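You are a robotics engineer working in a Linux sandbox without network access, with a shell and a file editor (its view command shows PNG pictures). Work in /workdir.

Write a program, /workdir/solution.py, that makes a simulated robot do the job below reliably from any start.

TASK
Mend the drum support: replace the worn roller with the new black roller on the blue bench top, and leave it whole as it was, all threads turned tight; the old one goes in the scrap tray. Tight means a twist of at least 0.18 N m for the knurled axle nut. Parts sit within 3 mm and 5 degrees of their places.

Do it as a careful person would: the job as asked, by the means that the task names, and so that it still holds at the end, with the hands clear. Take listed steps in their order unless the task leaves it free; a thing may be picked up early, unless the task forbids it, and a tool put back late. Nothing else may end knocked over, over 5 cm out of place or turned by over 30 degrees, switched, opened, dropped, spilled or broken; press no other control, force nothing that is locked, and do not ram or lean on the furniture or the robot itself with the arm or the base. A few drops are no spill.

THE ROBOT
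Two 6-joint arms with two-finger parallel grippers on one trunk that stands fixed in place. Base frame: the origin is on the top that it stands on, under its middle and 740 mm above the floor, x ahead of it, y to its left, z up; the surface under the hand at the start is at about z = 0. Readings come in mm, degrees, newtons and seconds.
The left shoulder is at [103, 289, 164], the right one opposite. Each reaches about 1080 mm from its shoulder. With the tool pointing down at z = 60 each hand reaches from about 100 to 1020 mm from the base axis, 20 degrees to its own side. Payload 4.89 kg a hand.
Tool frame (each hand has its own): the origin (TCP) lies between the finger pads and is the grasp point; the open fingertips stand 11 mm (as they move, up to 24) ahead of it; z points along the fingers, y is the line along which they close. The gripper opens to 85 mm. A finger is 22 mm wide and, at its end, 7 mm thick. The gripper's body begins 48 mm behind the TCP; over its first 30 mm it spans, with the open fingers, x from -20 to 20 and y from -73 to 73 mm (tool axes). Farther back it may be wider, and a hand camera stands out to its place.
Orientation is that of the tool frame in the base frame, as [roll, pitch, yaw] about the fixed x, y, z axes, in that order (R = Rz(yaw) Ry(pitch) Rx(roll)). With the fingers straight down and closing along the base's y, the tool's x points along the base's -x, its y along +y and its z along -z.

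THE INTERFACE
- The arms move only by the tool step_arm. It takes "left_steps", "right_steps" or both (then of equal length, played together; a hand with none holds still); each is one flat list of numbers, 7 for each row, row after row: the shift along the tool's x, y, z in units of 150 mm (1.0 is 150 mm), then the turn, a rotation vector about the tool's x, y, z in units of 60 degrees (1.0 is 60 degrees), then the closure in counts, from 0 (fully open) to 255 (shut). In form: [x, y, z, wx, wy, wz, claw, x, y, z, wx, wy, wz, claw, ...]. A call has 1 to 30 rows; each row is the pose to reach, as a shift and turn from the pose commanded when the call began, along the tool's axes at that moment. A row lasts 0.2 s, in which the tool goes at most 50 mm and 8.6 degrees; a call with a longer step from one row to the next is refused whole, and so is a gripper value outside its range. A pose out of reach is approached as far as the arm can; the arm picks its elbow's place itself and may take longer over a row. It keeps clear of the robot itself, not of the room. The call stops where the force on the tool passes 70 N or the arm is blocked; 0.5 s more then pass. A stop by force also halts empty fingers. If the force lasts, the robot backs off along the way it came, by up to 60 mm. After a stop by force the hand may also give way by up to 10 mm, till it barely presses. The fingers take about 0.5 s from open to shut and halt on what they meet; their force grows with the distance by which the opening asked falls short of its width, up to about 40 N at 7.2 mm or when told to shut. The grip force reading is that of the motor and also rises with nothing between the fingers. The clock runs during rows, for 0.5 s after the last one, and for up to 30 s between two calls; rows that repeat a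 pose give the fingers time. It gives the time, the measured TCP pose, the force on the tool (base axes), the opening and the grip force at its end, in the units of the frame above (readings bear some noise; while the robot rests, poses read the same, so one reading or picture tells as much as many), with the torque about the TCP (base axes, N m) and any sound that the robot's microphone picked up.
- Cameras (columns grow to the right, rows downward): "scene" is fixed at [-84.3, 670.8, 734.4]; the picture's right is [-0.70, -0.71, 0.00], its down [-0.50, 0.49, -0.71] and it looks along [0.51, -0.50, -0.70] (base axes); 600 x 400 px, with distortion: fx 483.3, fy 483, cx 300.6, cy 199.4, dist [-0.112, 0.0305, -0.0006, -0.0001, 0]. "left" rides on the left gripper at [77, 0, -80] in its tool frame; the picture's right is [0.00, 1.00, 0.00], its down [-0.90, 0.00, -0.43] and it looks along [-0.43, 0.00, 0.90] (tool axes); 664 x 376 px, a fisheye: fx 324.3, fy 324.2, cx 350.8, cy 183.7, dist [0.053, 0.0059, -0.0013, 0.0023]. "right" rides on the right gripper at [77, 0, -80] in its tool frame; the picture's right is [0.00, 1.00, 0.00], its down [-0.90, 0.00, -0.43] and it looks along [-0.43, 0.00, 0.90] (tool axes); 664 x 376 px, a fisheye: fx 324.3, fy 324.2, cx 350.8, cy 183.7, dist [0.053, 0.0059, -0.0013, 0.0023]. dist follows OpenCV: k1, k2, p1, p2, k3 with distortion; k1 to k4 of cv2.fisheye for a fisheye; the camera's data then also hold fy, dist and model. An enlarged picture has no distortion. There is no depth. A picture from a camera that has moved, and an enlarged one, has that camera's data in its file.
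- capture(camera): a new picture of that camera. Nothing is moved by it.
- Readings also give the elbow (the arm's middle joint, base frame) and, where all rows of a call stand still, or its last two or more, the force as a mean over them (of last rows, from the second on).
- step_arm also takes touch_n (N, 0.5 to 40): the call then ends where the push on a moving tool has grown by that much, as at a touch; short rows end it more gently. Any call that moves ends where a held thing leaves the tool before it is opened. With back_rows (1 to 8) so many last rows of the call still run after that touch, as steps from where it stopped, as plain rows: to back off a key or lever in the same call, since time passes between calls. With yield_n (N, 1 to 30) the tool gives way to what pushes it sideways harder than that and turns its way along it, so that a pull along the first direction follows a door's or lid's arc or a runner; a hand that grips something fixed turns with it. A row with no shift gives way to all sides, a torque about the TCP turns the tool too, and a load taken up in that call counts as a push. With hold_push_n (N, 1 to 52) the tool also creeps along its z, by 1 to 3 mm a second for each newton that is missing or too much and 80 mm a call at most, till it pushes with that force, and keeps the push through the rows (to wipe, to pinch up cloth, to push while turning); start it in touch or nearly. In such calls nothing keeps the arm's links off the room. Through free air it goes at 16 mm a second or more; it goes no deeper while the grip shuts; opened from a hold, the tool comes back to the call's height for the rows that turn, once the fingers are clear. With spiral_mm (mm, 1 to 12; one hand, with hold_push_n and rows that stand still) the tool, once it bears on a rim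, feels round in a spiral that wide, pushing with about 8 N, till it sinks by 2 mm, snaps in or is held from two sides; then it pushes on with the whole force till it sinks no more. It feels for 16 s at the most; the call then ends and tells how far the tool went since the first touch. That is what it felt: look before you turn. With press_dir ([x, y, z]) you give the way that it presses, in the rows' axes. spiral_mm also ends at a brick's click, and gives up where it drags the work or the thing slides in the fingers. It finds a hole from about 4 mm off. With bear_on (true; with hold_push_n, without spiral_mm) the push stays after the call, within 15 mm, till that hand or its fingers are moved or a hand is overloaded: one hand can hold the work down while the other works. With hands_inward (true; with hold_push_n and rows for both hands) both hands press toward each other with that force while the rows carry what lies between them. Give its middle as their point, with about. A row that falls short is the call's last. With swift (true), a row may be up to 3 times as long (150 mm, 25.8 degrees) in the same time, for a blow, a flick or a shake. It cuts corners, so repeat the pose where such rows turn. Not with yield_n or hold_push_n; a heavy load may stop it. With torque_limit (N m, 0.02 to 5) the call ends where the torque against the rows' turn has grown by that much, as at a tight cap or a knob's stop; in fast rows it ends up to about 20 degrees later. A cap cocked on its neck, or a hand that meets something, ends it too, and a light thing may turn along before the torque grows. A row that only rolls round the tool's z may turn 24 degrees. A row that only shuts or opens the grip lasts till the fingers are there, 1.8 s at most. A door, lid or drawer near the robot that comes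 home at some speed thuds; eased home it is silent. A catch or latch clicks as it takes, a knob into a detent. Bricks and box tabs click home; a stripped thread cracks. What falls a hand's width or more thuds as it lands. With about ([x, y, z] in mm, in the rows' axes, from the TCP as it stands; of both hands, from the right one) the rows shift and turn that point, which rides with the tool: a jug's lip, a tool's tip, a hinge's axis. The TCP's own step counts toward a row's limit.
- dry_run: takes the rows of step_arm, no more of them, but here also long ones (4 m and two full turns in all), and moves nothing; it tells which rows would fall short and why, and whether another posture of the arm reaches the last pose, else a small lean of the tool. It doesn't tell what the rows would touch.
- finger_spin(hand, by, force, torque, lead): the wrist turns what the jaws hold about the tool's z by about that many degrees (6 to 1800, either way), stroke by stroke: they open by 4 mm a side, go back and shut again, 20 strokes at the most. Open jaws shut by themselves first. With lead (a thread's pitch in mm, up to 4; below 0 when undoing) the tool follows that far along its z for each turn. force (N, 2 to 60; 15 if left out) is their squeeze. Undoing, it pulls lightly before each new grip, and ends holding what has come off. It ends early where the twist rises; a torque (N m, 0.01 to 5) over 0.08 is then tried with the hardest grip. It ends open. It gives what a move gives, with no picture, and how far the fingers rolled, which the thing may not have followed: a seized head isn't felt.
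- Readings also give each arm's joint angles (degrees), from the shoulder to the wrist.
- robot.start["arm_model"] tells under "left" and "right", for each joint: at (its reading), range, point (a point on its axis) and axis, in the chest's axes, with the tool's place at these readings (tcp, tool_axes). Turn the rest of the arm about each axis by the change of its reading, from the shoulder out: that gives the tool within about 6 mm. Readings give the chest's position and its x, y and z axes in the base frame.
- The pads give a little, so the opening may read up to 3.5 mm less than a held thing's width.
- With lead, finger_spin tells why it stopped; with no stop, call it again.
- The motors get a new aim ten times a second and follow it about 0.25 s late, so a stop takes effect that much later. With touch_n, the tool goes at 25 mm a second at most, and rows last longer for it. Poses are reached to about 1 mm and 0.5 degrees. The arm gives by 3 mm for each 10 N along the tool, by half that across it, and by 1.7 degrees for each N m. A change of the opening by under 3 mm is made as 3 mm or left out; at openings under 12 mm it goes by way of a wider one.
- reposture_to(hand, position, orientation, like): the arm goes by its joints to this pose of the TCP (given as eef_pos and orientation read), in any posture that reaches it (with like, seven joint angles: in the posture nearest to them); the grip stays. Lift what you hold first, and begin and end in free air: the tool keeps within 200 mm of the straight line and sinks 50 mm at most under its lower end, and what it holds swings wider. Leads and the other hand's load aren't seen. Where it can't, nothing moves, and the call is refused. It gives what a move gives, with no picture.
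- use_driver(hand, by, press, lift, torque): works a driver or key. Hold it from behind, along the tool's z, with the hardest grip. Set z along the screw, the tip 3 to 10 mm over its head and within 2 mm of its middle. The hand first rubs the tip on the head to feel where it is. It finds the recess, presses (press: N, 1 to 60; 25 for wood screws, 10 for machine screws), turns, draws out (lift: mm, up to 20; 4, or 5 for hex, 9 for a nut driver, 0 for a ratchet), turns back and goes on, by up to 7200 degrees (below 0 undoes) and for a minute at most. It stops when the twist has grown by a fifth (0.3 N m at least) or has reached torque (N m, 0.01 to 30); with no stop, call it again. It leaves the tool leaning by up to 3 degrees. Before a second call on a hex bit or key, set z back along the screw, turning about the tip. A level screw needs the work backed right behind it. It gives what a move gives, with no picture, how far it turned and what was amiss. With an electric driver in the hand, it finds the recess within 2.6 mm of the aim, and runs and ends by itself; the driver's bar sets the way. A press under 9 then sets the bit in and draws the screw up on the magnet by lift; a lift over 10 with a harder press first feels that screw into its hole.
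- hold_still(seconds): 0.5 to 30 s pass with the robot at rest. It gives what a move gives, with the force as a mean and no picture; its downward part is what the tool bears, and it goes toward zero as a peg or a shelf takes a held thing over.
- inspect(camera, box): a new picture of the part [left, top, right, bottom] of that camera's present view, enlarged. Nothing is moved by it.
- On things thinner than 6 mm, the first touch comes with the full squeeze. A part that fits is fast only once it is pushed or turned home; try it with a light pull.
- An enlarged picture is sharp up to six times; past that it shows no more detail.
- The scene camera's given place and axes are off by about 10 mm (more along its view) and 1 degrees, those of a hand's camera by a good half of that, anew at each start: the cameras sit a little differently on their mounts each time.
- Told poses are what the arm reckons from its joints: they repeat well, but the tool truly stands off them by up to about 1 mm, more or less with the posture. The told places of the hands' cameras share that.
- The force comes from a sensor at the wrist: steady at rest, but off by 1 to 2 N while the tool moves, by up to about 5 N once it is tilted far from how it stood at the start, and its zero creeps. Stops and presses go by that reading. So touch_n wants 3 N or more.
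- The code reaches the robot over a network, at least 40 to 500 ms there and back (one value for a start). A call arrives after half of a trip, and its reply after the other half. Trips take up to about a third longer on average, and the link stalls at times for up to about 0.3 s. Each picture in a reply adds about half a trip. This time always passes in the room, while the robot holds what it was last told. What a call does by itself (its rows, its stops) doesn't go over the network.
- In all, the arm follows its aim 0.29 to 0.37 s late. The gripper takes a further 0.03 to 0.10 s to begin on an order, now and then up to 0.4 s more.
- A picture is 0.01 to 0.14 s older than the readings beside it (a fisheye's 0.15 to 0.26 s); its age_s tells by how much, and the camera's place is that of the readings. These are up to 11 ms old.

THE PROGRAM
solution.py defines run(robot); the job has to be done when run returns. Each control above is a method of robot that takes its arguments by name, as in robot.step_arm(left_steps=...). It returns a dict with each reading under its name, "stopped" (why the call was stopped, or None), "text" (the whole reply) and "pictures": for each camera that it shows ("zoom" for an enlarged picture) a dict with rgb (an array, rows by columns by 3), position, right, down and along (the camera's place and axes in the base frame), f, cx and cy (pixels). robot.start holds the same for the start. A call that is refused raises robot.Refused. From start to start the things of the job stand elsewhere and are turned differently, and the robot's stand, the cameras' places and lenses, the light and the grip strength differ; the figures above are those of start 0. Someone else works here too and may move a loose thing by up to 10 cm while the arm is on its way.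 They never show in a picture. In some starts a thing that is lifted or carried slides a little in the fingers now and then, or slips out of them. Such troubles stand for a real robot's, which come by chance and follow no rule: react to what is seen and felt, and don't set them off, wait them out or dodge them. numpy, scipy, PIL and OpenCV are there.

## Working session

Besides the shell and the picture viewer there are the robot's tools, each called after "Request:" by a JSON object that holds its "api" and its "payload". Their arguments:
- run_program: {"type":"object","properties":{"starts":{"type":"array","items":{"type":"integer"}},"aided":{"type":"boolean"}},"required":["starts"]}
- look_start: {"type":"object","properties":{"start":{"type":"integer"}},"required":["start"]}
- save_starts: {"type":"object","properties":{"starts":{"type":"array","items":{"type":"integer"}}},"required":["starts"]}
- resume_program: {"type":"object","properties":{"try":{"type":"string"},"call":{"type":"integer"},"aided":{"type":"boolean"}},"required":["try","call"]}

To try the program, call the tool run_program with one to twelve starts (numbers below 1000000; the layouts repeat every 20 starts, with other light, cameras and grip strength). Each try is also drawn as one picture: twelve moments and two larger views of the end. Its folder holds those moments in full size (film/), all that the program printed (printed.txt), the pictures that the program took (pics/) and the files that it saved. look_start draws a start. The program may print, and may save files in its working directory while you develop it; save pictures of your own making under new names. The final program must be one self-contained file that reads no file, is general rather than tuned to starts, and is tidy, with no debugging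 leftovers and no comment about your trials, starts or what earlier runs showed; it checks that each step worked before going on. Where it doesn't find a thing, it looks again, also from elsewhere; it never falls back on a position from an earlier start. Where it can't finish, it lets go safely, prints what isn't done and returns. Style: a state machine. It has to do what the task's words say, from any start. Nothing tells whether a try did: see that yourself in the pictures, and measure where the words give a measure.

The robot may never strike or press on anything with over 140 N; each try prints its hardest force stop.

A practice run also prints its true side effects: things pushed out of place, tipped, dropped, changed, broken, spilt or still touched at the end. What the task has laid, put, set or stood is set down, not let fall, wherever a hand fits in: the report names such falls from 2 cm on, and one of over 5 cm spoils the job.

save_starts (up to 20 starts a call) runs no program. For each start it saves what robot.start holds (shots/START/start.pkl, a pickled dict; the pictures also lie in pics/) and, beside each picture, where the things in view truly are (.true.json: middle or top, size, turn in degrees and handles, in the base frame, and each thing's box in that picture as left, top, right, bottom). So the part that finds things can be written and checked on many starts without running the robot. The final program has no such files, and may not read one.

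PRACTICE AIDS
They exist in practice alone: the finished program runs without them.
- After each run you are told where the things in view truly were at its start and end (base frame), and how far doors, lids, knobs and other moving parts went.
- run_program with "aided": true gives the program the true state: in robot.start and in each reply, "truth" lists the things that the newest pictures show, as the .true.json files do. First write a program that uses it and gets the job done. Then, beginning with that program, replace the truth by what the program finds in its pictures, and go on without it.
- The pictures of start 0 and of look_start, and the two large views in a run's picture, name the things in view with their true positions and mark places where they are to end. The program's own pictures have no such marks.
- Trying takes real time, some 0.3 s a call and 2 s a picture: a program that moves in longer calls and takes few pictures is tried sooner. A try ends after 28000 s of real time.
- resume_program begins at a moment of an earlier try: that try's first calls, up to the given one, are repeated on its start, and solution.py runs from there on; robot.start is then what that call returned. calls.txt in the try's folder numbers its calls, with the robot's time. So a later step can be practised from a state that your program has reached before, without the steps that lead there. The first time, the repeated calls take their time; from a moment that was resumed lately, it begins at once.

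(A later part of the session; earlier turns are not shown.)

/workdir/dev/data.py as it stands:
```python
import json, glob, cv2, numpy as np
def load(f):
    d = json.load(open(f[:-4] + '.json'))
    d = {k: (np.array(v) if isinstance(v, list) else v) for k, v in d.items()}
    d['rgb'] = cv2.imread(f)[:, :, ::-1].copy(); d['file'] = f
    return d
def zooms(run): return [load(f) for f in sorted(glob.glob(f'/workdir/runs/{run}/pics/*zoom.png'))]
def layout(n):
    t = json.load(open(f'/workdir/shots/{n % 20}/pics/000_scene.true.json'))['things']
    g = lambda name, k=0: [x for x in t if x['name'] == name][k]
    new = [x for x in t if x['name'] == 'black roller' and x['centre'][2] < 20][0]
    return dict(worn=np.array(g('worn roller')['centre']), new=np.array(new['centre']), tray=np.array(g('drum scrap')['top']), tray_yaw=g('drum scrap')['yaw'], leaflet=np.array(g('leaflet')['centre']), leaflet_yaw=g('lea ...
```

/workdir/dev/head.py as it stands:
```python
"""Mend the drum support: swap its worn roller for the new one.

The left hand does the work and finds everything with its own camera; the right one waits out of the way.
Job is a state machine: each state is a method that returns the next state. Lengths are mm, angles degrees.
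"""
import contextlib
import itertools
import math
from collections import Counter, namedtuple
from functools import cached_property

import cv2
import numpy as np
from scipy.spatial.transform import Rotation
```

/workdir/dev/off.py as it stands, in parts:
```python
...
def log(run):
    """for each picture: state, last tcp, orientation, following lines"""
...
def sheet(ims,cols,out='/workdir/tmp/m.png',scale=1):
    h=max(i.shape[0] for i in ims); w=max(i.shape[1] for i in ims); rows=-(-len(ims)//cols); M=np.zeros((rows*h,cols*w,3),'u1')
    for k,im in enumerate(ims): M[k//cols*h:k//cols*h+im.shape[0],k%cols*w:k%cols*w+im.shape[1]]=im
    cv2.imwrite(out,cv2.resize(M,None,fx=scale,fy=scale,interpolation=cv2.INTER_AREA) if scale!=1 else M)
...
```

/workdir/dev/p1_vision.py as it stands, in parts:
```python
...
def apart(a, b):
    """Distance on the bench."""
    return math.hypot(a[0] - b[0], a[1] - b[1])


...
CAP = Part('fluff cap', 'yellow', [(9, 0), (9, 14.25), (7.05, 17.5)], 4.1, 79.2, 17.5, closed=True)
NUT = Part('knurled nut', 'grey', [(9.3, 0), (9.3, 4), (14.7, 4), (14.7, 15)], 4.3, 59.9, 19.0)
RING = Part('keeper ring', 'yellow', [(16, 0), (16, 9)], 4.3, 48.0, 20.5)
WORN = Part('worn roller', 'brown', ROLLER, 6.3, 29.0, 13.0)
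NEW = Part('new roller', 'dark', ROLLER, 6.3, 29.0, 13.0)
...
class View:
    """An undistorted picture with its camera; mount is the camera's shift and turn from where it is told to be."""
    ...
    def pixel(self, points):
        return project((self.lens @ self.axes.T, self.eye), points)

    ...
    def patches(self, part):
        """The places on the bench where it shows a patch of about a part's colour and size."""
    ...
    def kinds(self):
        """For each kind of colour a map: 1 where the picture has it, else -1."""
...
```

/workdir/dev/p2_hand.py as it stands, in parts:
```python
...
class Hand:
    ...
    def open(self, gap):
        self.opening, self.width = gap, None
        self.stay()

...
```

Request:
{"api": "run_program", "payload": {"starts": [60,61,62,63,65,66,68,70], "aided": true}}

```text
start 60: the program ran to its end; ended at 457 s after 286 calls; force stops 0; side effects: drum worn was dropped, not set down; picture: runs/018_start60/film.png
truly, at the start (base frame, mm): black roller middle [327.0, 314.0, 13.0], turned -157.0 degrees; keeper ring middle [252.0, 150.0, 48.0], turned -90.0 degrees; black roller middle [252.0, -10.0, 29.0], turned -90.0 degrees; keeper ring middle [252.0, -10.0, 48.0], turned -90.0 degrees; knurled axle nut middle [252.0, 150.0, 60.0], turned -90.0 degrees; fluff cap middle [252.0, 150.0, 79.0], turned -90.0 degrees; knurled axle nut middle [252.0, -10.0, 60.0], turned -90.0 degrees; fluff cap middle [252.0, -10.0, 79.0], turned -90.0 degrees; worn roller middle [252.0, 150.0, 29.0], turned -90.0 degrees; drum scrap top [158.0, -222.0, 4.0], turned -60.0 degrees; leaflet middle [510.0, 183.0, 133.0], turned -89.0 degrees
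truly, at the end (base frame, mm): black roller middle [327.0, 314.0, 13.0], turned -157.0 degrees; keeper ring middle [351.0, 230.0, 5.0], turned -90.0 degrees; black roller middle [252.0, -10.0, 29.0], turned -90.0 degrees; keeper ring middle [252.0, -10.0, 48.0], turned -90.0 degrees; knurled axle nut middle [154.0, 150.0, 8.0], turned -75.0 degrees; fluff cap middle [60.0, 47.0, 9.0], turned 53.0 degrees; knurled axle nut middle [252.0, -10.0, 60.0], turned -90.0 degrees; fluff cap middle [252.0, -10.0, 79.0], turned -90.0 degrees; worn roller middle [330.0, -35.0, 13.0], turned -89.0 degrees; drum scrap top [158.0, -222.0, 4.0], turned -60.0 degrees; drum support bracket middle [254.0, 70.0, 40.0], turned -90.0 degrees; leaflet middle [510.0, 183.0, 133.0], turned -89.0 degrees; scrap tray middle [158.0, -222.0, 14.0], turned -60.0 degrees
 roller: the tray is out of reach.
worn roller: the tray is out of reach.
worn roller: the tray is out of reach.
worn roller: the tray is out of reach.
worn roller: the tray is out of reach.
worn roller: the tray is out of reach.
worn roller: the tray is out of reach.
worn roller: the tray is out of reach.
worn roller: the tray is out of reach.
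worn roller: the tray is out of reach.
Gave up: no headway in the step "scrap". Not done: the new roller is not fitted, the keeper ring is not fitted, the knurled nut is not fitted, the fluff cap is not fitted, the worn roller is not in the scrap tray.

start 61: the program ran to its end; ended at 296 s after 196 calls; force stops 0; side effects: none; picture: runs/018_start61/film.png
truly, at the start (base frame, mm): black roller middle [228.0, 384.0, 13.0], turned -165.0 degrees; keeper ring middle [252.0, 150.0, 48.0], turned -90.0 degrees; black roller middle [252.0, -10.0, 29.0], turned -90.0 degrees; keeper ring middle [252.0, -10.0, 48.0], turned -90.0 degrees; knurled axle nut middle [252.0, 150.0, 60.0], turned -90.0 degrees; fluff cap middle [252.0, 150.0, 79.0], turned -90.0 degrees; knurled axle nut middle [252.0, -10.0, 60.0], turned -90.0 degrees; fluff cap middle [252.0, -10.0, 79.0], turned -90.0 degrees; worn roller middle [252.0, 150.0, 29.0], turned -90.0 degrees; drum scrap top [349.0, -212.0, 4.0], turned -62.0 degrees; leaflet middle [456.0, 131.0, 133.0], turned -75.0 degrees; scrap tray middle [349.0, -212.0, 14.0], turned -62.0 degrees
truly, at the end (base frame, mm): black roller middle [228.0, 384.0, 13.0], turned -165.0 degrees; keeper ring middle [151.0, -69.0, 5.0], turned -89.0 degrees; black roller middle [252.0, -10.0, 29.0], turned -90.0 degrees; keeper ring middle [252.0, -10.0, 48.0], turned -90.0 degrees; knurled axle nut middle [153.0, 70.0, 8.0], turned -75.0 degrees; fluff cap middle [152.0, 151.0, 9.0], turned -90.0 degrees; knurled axle nut middle [252.0, -10.0, 60.0], turned -90.0 degrees; fluff cap middle [252.0, -10.0, 79.0], turned -90.0 degrees; worn roller middle [352.0, 409.0, 13.0], turned -120.0 degrees; drum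 scrap top [349.0, -212.0, 4.0], turned -62.0 degrees; leaflet middle [456.0, 131.0, 133.0], turned -75.0 degrees; drum support bracket middle [254.0, 70.0, 40.0], turned -90.0 degrees
 roller: the tray is out of reach.
worn roller: the tray is out of reach.
worn roller: the tray is out of reach.
worn roller: the tray is out of reach.
worn roller: the tray is out of reach.
worn roller: the tray is out of reach.
worn roller: the tray is out of reach.
worn roller: the tray is out of reach.
worn roller: the tray is out of reach.
worn roller: the tray is out of reach.
Gave up: no headway in the step "scrap". Not done: the new roller is not fitted, the keeper ring is not fitted, the knurled nut is not fitted, the fluff cap is not fitted, the worn roller is not in the scrap tray.

start 62: the program ran to its end; ended at 510 s after 382 calls; force stops 0; side effects: none; picture: runs/018_start62/film.png
truly, at the start (base frame, mm): black roller middle [370.0, 249.0, 13.0], turned 89.0 degrees; keeper ring middle [352.0, 50.0, 48.0], turned -90.0 degrees; black roller middle [352.0, -110.0, 29.0], turned -90.0 degrees; keeper ring middle [352.0, -110.0, 48.0], turned -90.0 degrees; knurled axle nut middle [352.0, 50.0, 60.0], turned -90.0 degrees; fluff cap middle [352.0, 50.0, 79.0], turned -90.0 degrees; knurled axle nut middle [352.0, -110.0, 60.0], turned -90.0 degrees; fluff cap middle [352.0, -110.0, 79.0], turned -90.0 degrees; worn roller middle [352.0, 50.0, 29.0], turned -90.0 degrees; drum scrap top [226.0, -297.0, 4.0], turned -94.0 degrees; leaflet middle [596.0, -108.0, 133.0], turned -89.0 degrees; drum support bracket middle [354.0, -30.0, 40.0], turned -90.0 degrees
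truly, at the end (base frame, mm): black roller middle [370.0, 249.0, 13.0], turned 89.0 degrees; keeper ring middle [351.0, 50.0, 48.0], turned -90.0 degrees; black roller middle [352.0, -110.0, 29.0], turned -90.0 degrees; keeper ring middle [352.0, -110.0, 48.0], turned -90.0 degrees; knurled axle nut middle [419.0, -638.0, 15.0], turned 109.0 degrees; fluff cap middle [252.0, 50.0, 9.0], turned -154.0 degrees; knurled axle nut middle [352.0, -110.0, 60.0], turned -90.0 degrees; fluff cap middle [352.0, -110.0, 79.0], turned -90.0 degrees; worn roller middle [351.0, 50.0, 29.0], turned -90.0 degrees; drum scrap top [226.0, -297.0, 4.0], turned -94.0 degrees; drum support bracket middle [354.0, -30.0, 40.0], turned -90.0 degrees; leaflet middle [596.0, -108.0, 133.0], turned -89.0 degrees; scrap tray middle [226.0, -297.0, 14.0], turned -94.0 degrees
fluff cap: (drill) it was let fall.
fluff cap: it does not show on the axle.
knurled nut: (drill) it was let fall.
knurled nut: it does not show on the axle.
Gave up: could not find the knurled nut. Not done: the new roller is not fitted, the keeper ring is not fitted, the knurled nut is not fitted, the fluff cap is not fitted, the worn roller is not in the scrap tray.

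start 63: the program ran to its end; ended at 629 s after 409 calls; force stops 0; side effects: none; picture: runs/018_start63/film.png
truly, at the start (base frame, mm): black roller middle [172.0, 27.0, 13.0], turned 10.0 degrees; keeper ring middle [302.0, 50.0, 48.0], turned -90.0 degrees; black roller middle [302.0, -110.0, 29.0], turned -90.0 degrees; keeper ring middle [302.0, -110.0, 48.0], turned -90.0 degrees; knurled axle nut middle [302.0, 50.0, 60.0], turned -90.0 degrees; fluff cap middle [302.0, 50.0, 79.0], turned -90.0 degrees; knurled axle nut middle [302.0, -110.0, 60.0], turned -90.0 degrees; fluff cap middle [302.0, -110.0, 79.0], turned -90.0 degrees; worn roller middle [302.0, 50.0, 29.0], turned -90.0 degrees; drum scrap top [433.0, -287.0, 4.0], turned -64.0 degrees; leaflet middle [473.0, 71.0, 133.0], turned -92.0 degrees; scrap tray middle [433.0, -287.0, 14.0], turned -64.0 degrees; drum support bracket middle [304.0, -30.0, 40.0], turned -90.0 degrees
truly, at the end (base frame, mm): black roller middle [172.0, 27.0, 13.0], turned 10.0 degrees; keeper ring middle [215.0, 18.0, 5.0], turned -108.0 degrees; black roller middle [302.0, -110.0, 29.0], turned -90.0 degrees; keeper ring middle [302.0, -110.0, 48.0], turned -90.0 degrees; knurled axle nut middle [303.0, 170.0, 8.0], turned -68.0 degrees; fluff cap middle [243.0, 147.0, 9.0], turned -67.0 degrees; knurled axle nut middle [302.0, -110.0, 60.0], turned -90.0 degrees; fluff cap middle [302.0, -110.0, 79.0], turned -90.0 degrees; worn roller middle [164.0, 130.0, 13.0], turned -91.0 degrees; drum scrap top [433.0, -287.0, 4.0], turned -64.0 degrees; drum support bracket middle [304.0, -30.0, 40.0], turned -90.0 degrees; leaflet middle [473.0, 71.0, 133.0], turned -92.0 degrees
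 roller: the tray is out of reach.
worn roller: the tray is out of reach.
worn roller: the tray is out of reach.
worn roller: the tray is out of reach.
worn roller: the tray is out of reach.
worn roller: the tray is out of reach.
worn roller: the tray is out of reach.
worn roller: the tray is out of reach.
worn roller: the tray is out of reach.
worn roller: the tray is out of reach.
Gave up: no headway in the step "scrap". Not done: the new roller is not fitted, the keeper ring is not fitted, the knurled nut is not fitted, the fluff cap is not fitted, the worn roller is not in the scrap tray.

start 65: the program ran to its end; ended at 472 s after 337 calls; force stops 0; side effects: none; picture: runs/018_start65/film.png
truly, at the start (base frame, mm): black roller middle [295.0, 327.0, 13.0], turned -31.0 degrees; keeper ring middle [352.0, 100.0, 48.0], turned -90.0 degrees; black roller middle [352.0, -60.0, 29.0], turned -90.0 degrees; keeper ring middle [352.0, -60.0, 48.0], turned -90.0 degrees; knurled axle nut middle [352.0, 100.0, 60.0], turned -90.0 degrees; fluff cap middle [352.0, 100.0, 79.0], turned -90.0 degrees; knurled axle nut middle [352.0, -60.0, 60.0], turned -90.0 degrees; fluff cap middle [352.0, -60.0, 79.0], turned -90.0 degrees; worn roller middle [352.0, 100.0, 29.0], turned -90.0 degrees; drum scrap top [340.0, -250.0, 4.0], turned -60.0 degrees; leaflet middle [595.0, 7.0, 133.0], turned -90.0 degrees; scrap tray middle [340.0, -250.0, 14.0], turned -60.0 degrees; drum support bracket middle [354.0, 20.0, 40.0], turned -90.0 degrees
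truly, at the end (base frame, mm): black roller middle [295.0, 327.0, 13.0], turned -31.0 degrees; keeper ring middle [271.0, 200.0, 5.0], turned -89.0 degrees; black roller middle [352.0, -60.0, 29.0], turned -90.0 degrees; keeper ring middle [352.0, -60.0, 48.0], turned -90.0 degrees; knurled axle nut middle [354.0, 220.0, 8.0], turned -75.0 degrees; fluff cap middle [252.0, 102.0, 9.0], turned -175.0 degrees; knurled axle nut middle [352.0, -60.0, 60.0], turned -90.0 degrees; fluff cap middle [352.0, -60.0, 79.0], turned -90.0 degrees; worn roller middle [358.0, 100.0, 81.0], turned -89.0 degrees; drum scrap top [340.0, -250.0, 4.0], turned -60.0 degrees; leaflet middle [595.0, 7.0, 133.0], turned -90.0 degrees; drum support bracket middle [353.0, 20.0, 40.0], turned -90.0 degrees
fluff cap: (drill) it was let fall.
worn roller: (drill) it was let fall.
worn roller: it does not show on the axle.
Gave up: could not find the worn roller. Not done: the new roller is not fitted, the keeper ring is not fitted, the knurled nut is not fitted, the fluff cap is not fitted, the worn roller is not in the scrap tray.

start 66: the program ran to its end; ended at 364 s after 262 calls; force stops 0; side effects: none; picture: runs/018_start66/film.png
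truly, at the start (base frame, mm): black roller middle [251.0, -32.0, 13.0], turned -117.0 degrees; keeper ring middle [352.0, 100.0, 48.0], turned -90.0 degrees; black roller middle [352.0, -60.0, 29.0], turned -90.0 degrees; keeper ring middle [352.0, -60.0, 48.0], turned -90.0 degrees; knurled axle nut middle [352.0, 100.0, 60.0], turned -90.0 degrees; fluff cap middle [352.0, 100.0, 79.0], turned -90.0 degrees; knurled axle nut middle [352.0, -60.0, 60.0], turned -90.0 degrees; fluff cap middle [352.0, -60.0, 79.0], turned -90.0 degrees; worn roller middle [352.0, 100.0, 29.0], turned -90.0 degrees; drum scrap top [442.0, -280.0, 4.0], turned -83.0 degrees; leaflet middle [609.0, 108.0, 133.0], turned -87.0 degrees; scrap tray middle [442.0, -280.0, 14.0], turned -83.0 degrees; drum support bracket middle [354.0, 20.0, 40.0], turned -90.0 degrees
truly, at the end (base frame, mm): black roller middle [251.0, -32.0, 13.0], turned -117.0 degrees; keeper ring middle [369.0, 205.0, 5.0], turned 69.0 degrees; black roller middle [352.0, -60.0, 29.0], turned -90.0 degrees; keeper ring middle [352.0, -60.0, 48.0], turned -90.0 degrees; knurled axle nut middle [254.0, 160.0, 8.0], turned -75.0 degrees; fluff cap middle [281.0, 101.0, 9.0], turned -93.0 degrees; knurled axle nut middle [352.0, -60.0, 60.0], turned -90.0 degrees; fluff cap middle [352.0, -60.0, 79.0], turned -90.0 degrees; worn roller middle [221.0, 59.0, 13.0], turned -101.0 degrees; drum scrap top [442.0, -280.0, 4.0], turned -83.0 degrees; drum support bracket middle [353.0, 20.0, 40.0], turned -90.0 degrees; leaflet middle [609.0, 108.0, 133.0], turned -87.0 degrees; scrap tray middle [442.0, -280.0, 14.0], turned -83.0 degrees
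 roller: the tray is out of reach.
worn roller: the tray is out of reach.
worn roller: the tray is out of reach.
worn roller: the tray is out of reach.
worn roller: the tray is out of reach.
worn roller: the tray is out of reach.
worn roller: the tray is out of reach.
worn roller: the tray is out of reach.
worn roller: the tray is out of reach.
worn roller: the tray is out of reach.
Gave up: no headway in the step "scrap". Not done: the new roller is not fitted, the keeper ring is not fitted, the knurled nut is not fitted, the fluff cap is not fitted, the worn roller is not in the scrap tray.

start 68: the program ran to its end; ended at 791 s after 490 calls; force stops 0; side effects: none; picture: runs/018_start68/film.png
truly, at the start (base frame, mm): black roller middle [363.0, 242.0, 13.0], turned -100.0 degrees; keeper ring middle [352.0, 50.0, 48.0], turned -90.0 degrees; black roller middle [352.0, -110.0, 29.0], turned -90.0 degrees; keeper ring middle [352.0, -110.0, 48.0], turned -90.0 degrees; knurled axle nut middle [352.0, 50.0, 60.0], turned -90.0 degrees; fluff cap middle [352.0, 50.0, 79.0], turned -90.0 degrees; knurled axle nut middle [352.0, -110.0, 60.0], turned -90.0 degrees; fluff cap middle [352.0, -110.0, 79.0], turned -90.0 degrees; worn roller middle [352.0, 50.0, 29.0], turned -90.0 degrees; drum scrap top [316.0, -272.0, 4.0], turned -78.0 degrees; leaflet middle [615.0, -5.0, 133.0], turned -90.0 degrees
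truly, at the end (base frame, mm): black roller middle [363.0, 242.0, 13.0], turned -100.0 degrees; keeper ring middle [352.0, 50.0, 48.0], turned -90.0 degrees; black roller middle [352.0, -110.0, 29.0], turned -90.0 degrees; keeper ring middle [352.0, -110.0, 48.0], turned -90.0 degrees; knurled axle nut middle [352.0, 50.0, 60.0], turned -90.0 degrees; fluff cap middle [251.0, 10.0, 9.0], turned 171.0 degrees; knurled axle nut middle [352.0, -110.0, 60.0], turned -90.0 degrees; fluff cap middle [352.0, -110.0, 79.0], turned -90.0 degrees; worn roller middle [352.0, 50.0, 29.0], turned -90.0 degrees; drum scrap top [316.0, -272.0, 4.0], turned -78.0 degrees; drum support bracket middle [354.0, -30.0, 40.0], turned -90.0 degrees; scrap tray middle [316.0, -272.0, 14.0], turned -78.0 degrees; leaflet middle [615.0, -5.0, 133.0], turned -90.0 degrees
fluff cap: (drill) it was let fall.
fluff cap: it does not show on the axle.
Gave up: no headway in the step "search". Not done: the new roller is not fitted, the keeper ring is not fitted, the knurled nut is not fitted, the fluff cap is not fitted, the worn roller is not in the scrap tray.

start 70: the program ran to its end; ended at 667 s after 497 calls; force stops 0; side effects: none; picture: runs/018_start70/film.png
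truly, at the start (base frame, mm): black roller middle [201.0, 124.0, 13.0], turned 75.0 degrees; keeper ring middle [352.0, 50.0, 48.0], turned -90.0 degrees; black roller middle [352.0, -110.0, 29.0], turned -90.0 degrees; keeper ring middle [352.0, -110.0, 48.0], turned -90.0 degrees; knurled axle nut middle [352.0, 50.0, 60.0], turned -90.0 degrees; fluff cap middle [352.0, 50.0, 79.0], turned -90.0 degrees; knurled axle nut middle [352.0, -110.0, 60.0], turned -90.0 degrees; fluff cap middle [352.0, -110.0, 79.0], turned -90.0 degrees; worn roller middle [352.0, 50.0, 29.0], turned -90.0 degrees; drum scrap top [355.0, -335.0, 4.0], turned -107.0 degrees; leaflet middle [584.0, 33.0, 133.0], turned -86.0 degrees; drum support bracket middle [354.0, -30.0, 40.0], turned -90.0 degrees; scrap tray middle [355.0, -335.0, 14.0], turned -107.0 degrees
truly, at the end (base frame, mm): black roller middle [201.0, 124.0, 13.0], turned 75.0 degrees; keeper ring middle [351.0, 50.0, 48.0], turned -90.0 degrees; black roller middle [352.0, -110.0, 29.0], turned -90.0 degrees; keeper ring middle [352.0, -110.0, 48.0], turned -90.0 degrees; knurled axle nut middle [141.0, 287.0, 8.0], turned 108.0 degrees; fluff cap middle [254.0, 47.0, 9.0], turned -87.0 degrees; knurled axle nut middle [352.0, -110.0, 60.0], turned -90.0 degrees; fluff cap middle [352.0, -110.0, 79.0], turned -90.0 degrees; worn roller middle [351.0, 50.0, 29.0], turned -90.0 degrees; drum scrap top [355.0, -335.0, 4.0], turned -107.0 degrees; leaflet middle [584.0, 33.0, 133.0], turned -86.0 degrees; drum support bracket middle [354.0, -30.0, 40.0], turned -90.0 degrees
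fluff cap: (drill) it was let fall.
fluff cap: it does not show on the axle.
fluff cap: (drill) it was let fall.
knurled nut: (drill) it was let fall.
knurled nut: (drill) it was let fall.
Gave up: could not find the knurled nut. Not done: the new roller is not fitted, the keeper ring is not fitted, the knurled nut is not fitted, the fluff cap is not fitted, the worn roller is not in the scrap tray.
```

```bash
cd /workdir; cat > dev/rec.sh <<'EOF'
#!/bin/bash
# rec.sh run [width]: the recovery's story
grep -v "^        [.?] " /workdir/runs/$1/log.txt | grep -E "^[a-zA-Z]|!!|located|patches|== (search|pick_up|park|put_on|scrap|finish)|# picture .|set down" | sed -E 's/^ *//; s/  */ /g; s/\[ /[/g; s/Pose\(place=array\(//; s/np.float64//g; s/([0-9]\.[0-9])[0-9]+/\1/g; s/# picture/#/; s/\.0\b//g; s/(black roller|keeper ring|knurled axle nut|fluff cap) \[[-0-9]+, [-0-9]+, (29|48|60|79)\] y-(90|89|91) t0;? ?//g; s/(leaflet|scrap tray|drum support bracket) [^;]*;? ?//g' | grep -v "^# *$" | uniq | cut -c1-${2:-150}
EOF
chmod +x dev/rec.sh; dev/rec.sh 018_start68 | head -60; echo; dev/rec.sh 018_start70 | head -90
```

```text
# black roller [363, 242, 13] y-100 t0; worn roller [352, 50, 29] y-90 t0; 
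!! drill drop 17.9 [343.4 50.9 145. ] -0.3 0
fluff cap: (drill) it was let fall.
# fluff cap [249, 51, 9] y-90 t180
fluff cap: it does not show on the axle.
== search fluff cap 68
located None 0
patches 245,51:106 613,55:261 576,-115:277 655,127:314 576,-204:338 819,-96:490 800,-172:500 957,-232:667
located [248.6, 50.8, 7.8]), yaw=-73.4, tilt=179.7) 0.9
== pick_up fluff cap 102.4
== park fluff cap 118.8
set down [0.1 -0.1 1.5]
== search fluff cap 138.8
# fluff cap [250, 9, 9] y-135 t90
located [250.6, 8.4, 8]), yaw=134.4, tilt=92.4) 0.7
== pick_up fluff cap 153.1
== park fluff cap 170.5
set down [-0.2 0 0.9]
== search fluff cap 187.8
# fluff cap [252, 10, 9] y-177 t0
located [251.8, 10.2, 5.1]), yaw=14.6, tilt=179.8) 0.7
== pick_up fluff cap 202.9
== park fluff cap 219.6
set down [-0.4 0 0.7]
== search fluff cap 240
located [249.6, 8.4, 8.8]), yaw=-45.2, tilt=90.5) 0.8
== pick_up fluff cap 254.5
== park fluff cap 271.8
set down [0 -0.2 0.3 ]
== search fluff cap 289.9
# fluff cap [251, 10, 9] y-166 t0
located [250.9, 10. , 4.9]), yaw=-154.7, tilt=179.9) 0.7
== pick_up fluff cap 302.9
== park fluff cap 319.3
set down [0.6 -0 0.7]
== search fluff cap 339.7
# fluff cap [251, 9, 9] y-135 t90
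located [251.1 , 8.6, 8.9]), yaw=-44.9, tilt=90.4) 0.8
== pick_up fluff cap 354.1
== park fluff cap 371.5
set down [0.1 0.3 0.4]
== search fluff cap 389.6
# fluff cap [250, 10, 9] y-164 t0
located [250, 9.8 , 4.9]), yaw=-50.9, tilt=179.9) 0.7
== pick_up fluff cap 402.7
== park fluff cap 419.1
set down [0.1 -0.2 1.2]
== search fluff cap 439.6
# fluff cap [254, 12, 9] y33 t90
located [253.9, 11.8, 8.7]), yaw=-45.2, tilt=90.3) 0.8
== pick_up fluff cap 454
== park fluff cap 471.3
set down [0.2 0.1 0.7]
== search fluff cap 489.1
# fluff cap [251, 10, 9] y179 t0
located [251.1, 10.3, 5. ]), yaw=124.3, tilt=179.8) 0.7
== pick_up fluff cap 502.2
== park fluff cap 518.9
set down [0.8 -0 1.5]
== search fluff cap 539

# black roller [201, 124, 13] y75 t0; worn roller [352, 50, 29] y-90 t0; 
!! drill drop 17.9 [350.2 56.8 145. ] -0.4 25
fluff cap: (drill) it was let fall.
# fluff cap [257, 104, 9] y-25 t180
fluff cap: it does not show on the axle.
== search fluff cap 64.7
located [338.9, 39.8 , 54.8]), yaw=37.7, tilt=54) 0.3
patches 561,10:210 570,98:222 546,-76:229 604,175:281 769,-30:422 755,-108:430 351,-114:1162 348,-143:1191
patches 256,102:112 575,67:222 612,129:271 555,-181:305 352,-128:1176 357,-163:1211
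located [256.3, 103.3, 8.1]), yaw=11, tilt=179.8) 1
== pick_up fluff cap 100.2
!! drill drop 17.9 [261.7 106.6 145. ] 0 40
fluff cap: (drill) it was let fall.
# fluff cap [254, 101, 9] y-22 t180
== search fluff cap 128.4
located [254, 101, 8.4]), yaw=25.3, tilt=179.9) 1
== pick_up fluff cap 141.5
== park fluff cap 156.7
set down [0.4 -0.1 0.3]
== search fluff cap 177.8
# fluff cap [257, 27, 9] y0 t90
located [257.1, 27, 9]), yaw=89.5, tilt=90) 0.7
== pick_up fluff cap 192
== park fluff cap 206.3
set down [0.3 0.1 -0.2 ]
== search fluff cap 224.3
# fluff cap [254, 47, 9] y-87 t0
located [253.9, 47.2, 8.8]), yaw=14.1, tilt=0) 0.8
== park knurled nut 324.3
!! drill drop 28.8 [356.7 114.9 145. ] -0 0
knurled nut: (drill) it was let fall.
# knurled axle nut [357, 166, 8] y75 t180; worn roller [351, 50, 29] y-90 t0
== search knurled nut 340.8
located [358, 160.2, 14.9 ]), yaw=-52.8, tilt=166.3) 0.5
located [392.9 , 49.9, 13.9]), yaw=-11, tilt=86) 0.4
patches 357,166:51 381,38:81 521,213:192 547,-167:340 723,-67:410 687,373:420 714,402:459 710,-212:482
located [356.9, 166, 7.2]), yaw=-117.6, tilt=179.8) 0.9
== pick_up knurled nut 386.6
== park knurled nut 402.2
set down [0 -0.2 -1]
== search knurled nut 420.9
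# knurled axle nut [332, 170, 15] y135 t90
located [331.9, 169.3, 14.2]), yaw=43.7, tilt=90.1) 0.9
== pick_up knurled nut 434.2
== park knurled nut 449
!! drill drop 28.8 [332.6 187.2 145. ] -23.1 0
knurled nut: (drill) it was let fall.
# knurled axle nut [141, 287, 8] y108 t0
== search knurled nut 464.5
located None 0
located [393.2, 45.5, 12.2]), yaw=10.5, tilt=85.1) 0.4
patches 380,59:137 523,203:191 549,27:268 554,-186:434 751,338:445 644,-141:452 692,475:460 688,-143:485
located [377.8, 47.4, 20.6]), yaw=-160, tilt=87.9) 0.4
patches 517,150:188 525,202:193 138,288:219 553,34:268 383,-158:349 714,185:382 629,459:402 579,-133:404
located None 0
patches 376,28:165 140,291:219 553,71:249 595,212:263 545,-56:323 383,-137:328 558,-72:343 562,-146:404
located [375.5 , 22.4, 18.7]), yaw=134.6, tilt=85.6) 0.4
patches 378,29:164 654,154:323 540,-197:437 817,-72:550 784,-183:584 853,-157:624 918,-35:626 840,-191:633
located None 0
patches 543,91:231 376,-125:315 549,-49:320 705,114:379 694,31:394 711,-50:447 816,145:485 871,295:549
located [393, -127.4, 16]), yaw=2.2, tilt=87.1) 0.4
patches 500,231:174 487,84:186 525,188:193 553,22:275 756,113:430 609,-163:445 -74,-35:463 -42,609:564
located None 0
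patches 379,38:156 512,155:182 514,207:183 667,177:334 542,-87:345 676,246:349 -48,83:395 630,-91:407
patches 375,32:160 264,359:185 139,293:221 542,65:242 378,-128:318 550,-148:399 711,53:401 700,-26:425
located None 0
patches 374,70:124 384,52:144 372,26:166 500,209:169 500,163:169 136,290:222 592,251:267 372,-137:326
Gave up: could not find the knurled nut. Not done: the new roller is not fitted, the keeper ring is not fitted, the knurled nut is not fitted, the flu
```

```bash
cd /workdir; for s in 60 62 63 65 66; do echo "#### $s"; dev/rec.sh 018_start$s 110 | grep -v -E "out of reach|== scrap|^set down|== pick_up|== park|patches|drill\) it|^# black|^# worn roller \[[0-9]+, -?[0-9]+, (1[0-9][0-9]|[23][0-9][0-9])" | head -40; done
```

```text
#### 60
!! drill drop 18.1 [253.8 144.9 145. ] 0 25
# fluff cap [38, 66, 9] y37 t90
fluff cap: it does not show on the axle.
== search fluff cap 75
located [241.5 , 162.2, 54.3]), yaw=-48.2, tilt=52.2) 0.3
located [38.2, 65.6, 7.9]), yaw=127.8, tilt=91.8) 0.8
!! drill drop 16.8 [48.9 69.4 145. ] -142.1 40
# fluff cap [60, 47, 9] y53 t0
== search fluff cap 148.8
located [59.4 , 47.1, 8.5]), yaw=131.9, tilt=0.1) 0.8
# knurled axle nut [154, 150, 8] y-75 t0; worn roller [251, 150, 29] y-90 t0
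# keeper ring [351, 230, 5] y-90 t0
!! drill drop 56 [360.5 -38.3 145. ] 0 25
Gave up: no headway in the step "scrap". Not done: the new roller is not fitted, the keeper ring is not fitted
#### 62
!! drill drop 18 [369.1 32.4 145. ] -0.1 25
# fluff cap [132, -12, 9] y-172 t90
fluff cap: it does not show on the axle.
== search fluff cap 72.8
located [336.7, 51.2, 55.7]), yaw=-6.5, tilt=41.5) 0.2
located [132.2, -12.3, 8.8]), yaw=-81.6, tilt=90) 0.9
== search fluff cap 149.7
# fluff cap [252, 50, 9] y-154 t0
located [251.6, 50.6, 8]), yaw=134.5, tilt=0.1) 0.8
!! drill drop 28.9 [362 49.7 145. ] 129.8 55
# knurled axle nut [419, -638, 15] y109 t90; worn roller [351, 50, 29] y-90 t0
knurled nut: it does not show on the axle.
== search knurled nut 286.3
located [379.5, 21.7, 21.7]), yaw=0.2, tilt=59.5) 0.4
located [379, 36.7, 17.3]), yaw=168.7, tilt=84.8) 0.4
located [390.9, -124.9, 32.2 ]), yaw=-0.1, tilt=85.8) 0.5
located [391.4 , -132.5, 30.9]), yaw=-1.4, tilt=86.9) 0.5
located None 0
located None 0
located None 0
located None 0
located [392.5, 38.2, 13.6]), yaw=-2.5, tilt=86.6) 0.5
Gave up: could not find the knurled nut. Not done: the new roller is not fitted, the keeper ring is not fitted
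#### 63
!! drill drop 17.9 [296.7 48.4 145. ] 0 40
# fluff cap [224, 73, 9] y-178 t90
fluff cap: it does not show on the axle.
== search fluff cap 71.4
located [290.5, 36.6, 54.6]), yaw=81.7, tilt=61.9) 0.3
located [224.1, 73.1, 8.8 ]), yaw=-87.8, tilt=90.1) 0.9
== search fluff cap 140.7
# fluff cap [216, 127, 9] y-165 t90
located [215.2, 127.1, 9.3 ]), yaw=-74.6, tilt=90) 0.9
!! drill drop 16.9 [226.2 121.6 145. ] 15.3 40
# fluff cap [216, 121, 9] y-166 t90
== search fluff cap 182.3
located [215.5, 120.9, 8.7]), yaw=-76.1, tilt=89.6) 0.9
== search fluff cap 230.6
# fluff cap [242, 147, 9] y-180 t90
located [242.1, 146.8, 8.6]), yaw=-89.4, tilt=90) 0.9
== search fluff cap 284.4
# fluff cap [243, 147, 9] y-67 t0
located [242.3, 146.7, 8.4]), yaw=83.1, tilt=0.3) 0.8
# knurled axle nut [303, 170, 8] y-68 t0; worn roller [301, 50, 29] y-90 t0
!! drill drop 32 [293.3 27.4 145. ] 0.1 25
# keeper ring [215, 18, 5] y-108 t180; worn roller [302, 51, 29] y-91 t0
keeper ring: it does not show on the axle.
== search keeper ring 448.6
located None 0
located [214.5, 18, 4.3]), yaw=-98.6, tilt=0.2) 0.9
Gave up: no headway in the step "scrap". Not done: the new roller is not fitted, the keeper ring is not fitted
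#### 65
!! drill drop 17.9 [280.1 93.8 145. ] -0 25
# fluff cap [222, 94, 9] y-89 t180
== search fluff cap 48.3
located None 0
located [339.4, 89, 55.3 ]), yaw=41.3, tilt=53.8) 0.3
located [222. , 93.5, 8.3]), yaw=-51.2, tilt=179.8) 1
== search fluff cap 119.6
# fluff cap [255, 99, 9] y-15 t90
located [255, 99.1, 9.1]), yaw=-105.5, tilt=90) 0.8
== search fluff cap 164.6
# fluff cap [252, 99, 9] y162 t0
located [251.8, 99.3, 5.1]), yaw=-58.7, tilt=179.7) 0.7
== search fluff cap 209.1
# fluff cap [256, 100, 9] y-14 t90
located [255.6, 100, 8.8 ]), yaw=74.8, tilt=88.6) 0.8
== search fluff cap 251.2
# fluff cap [252, 102, 9] y-175 t0
located [252.1, 101.6, 8.7 ]), yaw=75.5, tilt=0.6) 0.7
# knurled axle nut [354, 220, 8] y-75 t0; worn roller [351, 100, 29] y-90 t0; 
# keeper ring [271, 200, 5] y-89 t0
!! drill drop 56 [363.9 100.9 145. ] 0 25
# worn roller [358, 100, 81] y-89 t39
worn roller: it does not show on the axle.
== search worn roller 421.4
located [373.9, 129.7, 33.9]), yaw=16.6, tilt=89.1) 0.2
Gave up: could not find the worn roller. Not done: the new roller is not fitted, the keeper ring is not fitted
#### 66
!! drill drop 18 [315.5 100.2 145. ] 0 25
# fluff cap [281, 101, 9] y-93 t0
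== search fluff cap 54
located [280.8, 101.2, 8.2]), yaw=-59, tilt=0.2) 0.8
# knurled axle nut [254, 160, 8] y-75 t0; worn roller [351, 100, 29] y-90 t0; 
!! drill drop 32.1 [355.3 132.5 145. ] -0 0
# keeper ring [369, 205, 5] y69 t180
== search keeper ring 197.1
located None 0
located [369.1, 204.7, 4.1]), yaw=-110.7, tilt=0.2) 0.9
Gave up: no headway in the step "scrap". Not done: the new roller is not fitted, the keeper ring is not fitted
```

```bash
cd /workdir/dev; cat >> off.py <<'EOF'
NAMES={'fluff cap':CAP,'knurled axle nut':NUT,'keeper ring':RING,'worn roller':WORN,'black roller':NEW}
def story(run):
    """every picture with its view and the last told places of the loose parts"""
    files=sorted(glob.glob(f'/workdir/runs/{run}/pics/*zoom.png')); P=pickle.load(open(f'/workdir/runs/{run}/pictures.pkl','rb'))
    lg,mount=log(run); loose={}
    for d,p,f in zip(lg,P,files):
        for n,c,y,t in re.findall(r'([a-z ]+) \[(.*?)\] y(-?\d+) t(\d+)',d['truth']):
            n=n.strip(); c=np.array(c.split(','),float)
            if n in NAMES and (n!='black roller' or c[2]!=29) and not (abs(c[2]-NAMES[n].seat)<1.1): 
                loose[NAMES[n]]=(c,int(y),int(t))
        d['loose']={k:v for k,v in loose.items() if v[0][2]<45}; d['pic']=p; d['mount']=mount; d['wide']=p['f']<500
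        yield d
def view_of(d): return View(dict(d['pic'],rgb=cv2.imread(d['file'])[:,:,::-1].copy()),d['mount'])
EOF
cat > t_patch.py <<'EOF'
from off import *
import collections,sys
res=collections.defaultdict(list); miss=[]
for run in sorted(glob.glob('/workdir/runs/'+sys.argv[1]+'*')):
    run=run.split('/')[-1]; seen=collections.Counter()
    for d in story(run):
        if not d['wide'] or d['state'].split()[0] not in('search','survey'): continue
        v=None
        for part,(c,y,t) in d['loose'].items():
            key=(part,tuple(c),tuple(np.round(d['p'],-1)))
            if seen[key]: continue
            seen[key]=1; v=v or view_of(d); px=v.pixel(c)
            if not(10<px[0]<v.rgb.shape[1]-10 and 10<px[1]<v.rgb.shape[0]*.58): continue
            ps=v.patches(part); ok=any(apart(p,c)<part.radius*.6+5 for p in ps); res[part.name].append(ok); res[part.name+' n'].append(len(ps))
            if not ok:
                x,y=px.astype(int); im=cv2.copyMakeBorder(v.rgb[:,:,::-1].astype('u1'),40,40,40,40,0)[y:y+80,x:x+80]; m=cv2.copyMakeBorder((v.kinds[part.colour]>0).astype('u1')*255,40,40,40,40,0)[y:y+80,x:x+80]
                im=np.hstack([im,np.dstack([m]*3)]); cv2.putText(im,run[-2:]+part.name[:5],(0,10),0,.35,(0,255,0)); miss.append(im)
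for k,v in res.items(): print(k,len(v),round(np.mean(v),2))
sheet(miss[:42],6,scale=1.3)
EOF
python t_patch.py 018
```

```text
new roller 39 1.0
new roller n 39 6.69
fluff cap 60 0.97
fluff cap n 60 6.47
knurled nut 28 0.75
knurled nut n 28 19.25
keeper ring 18 0.78
keeper ring n 18 4.22
```

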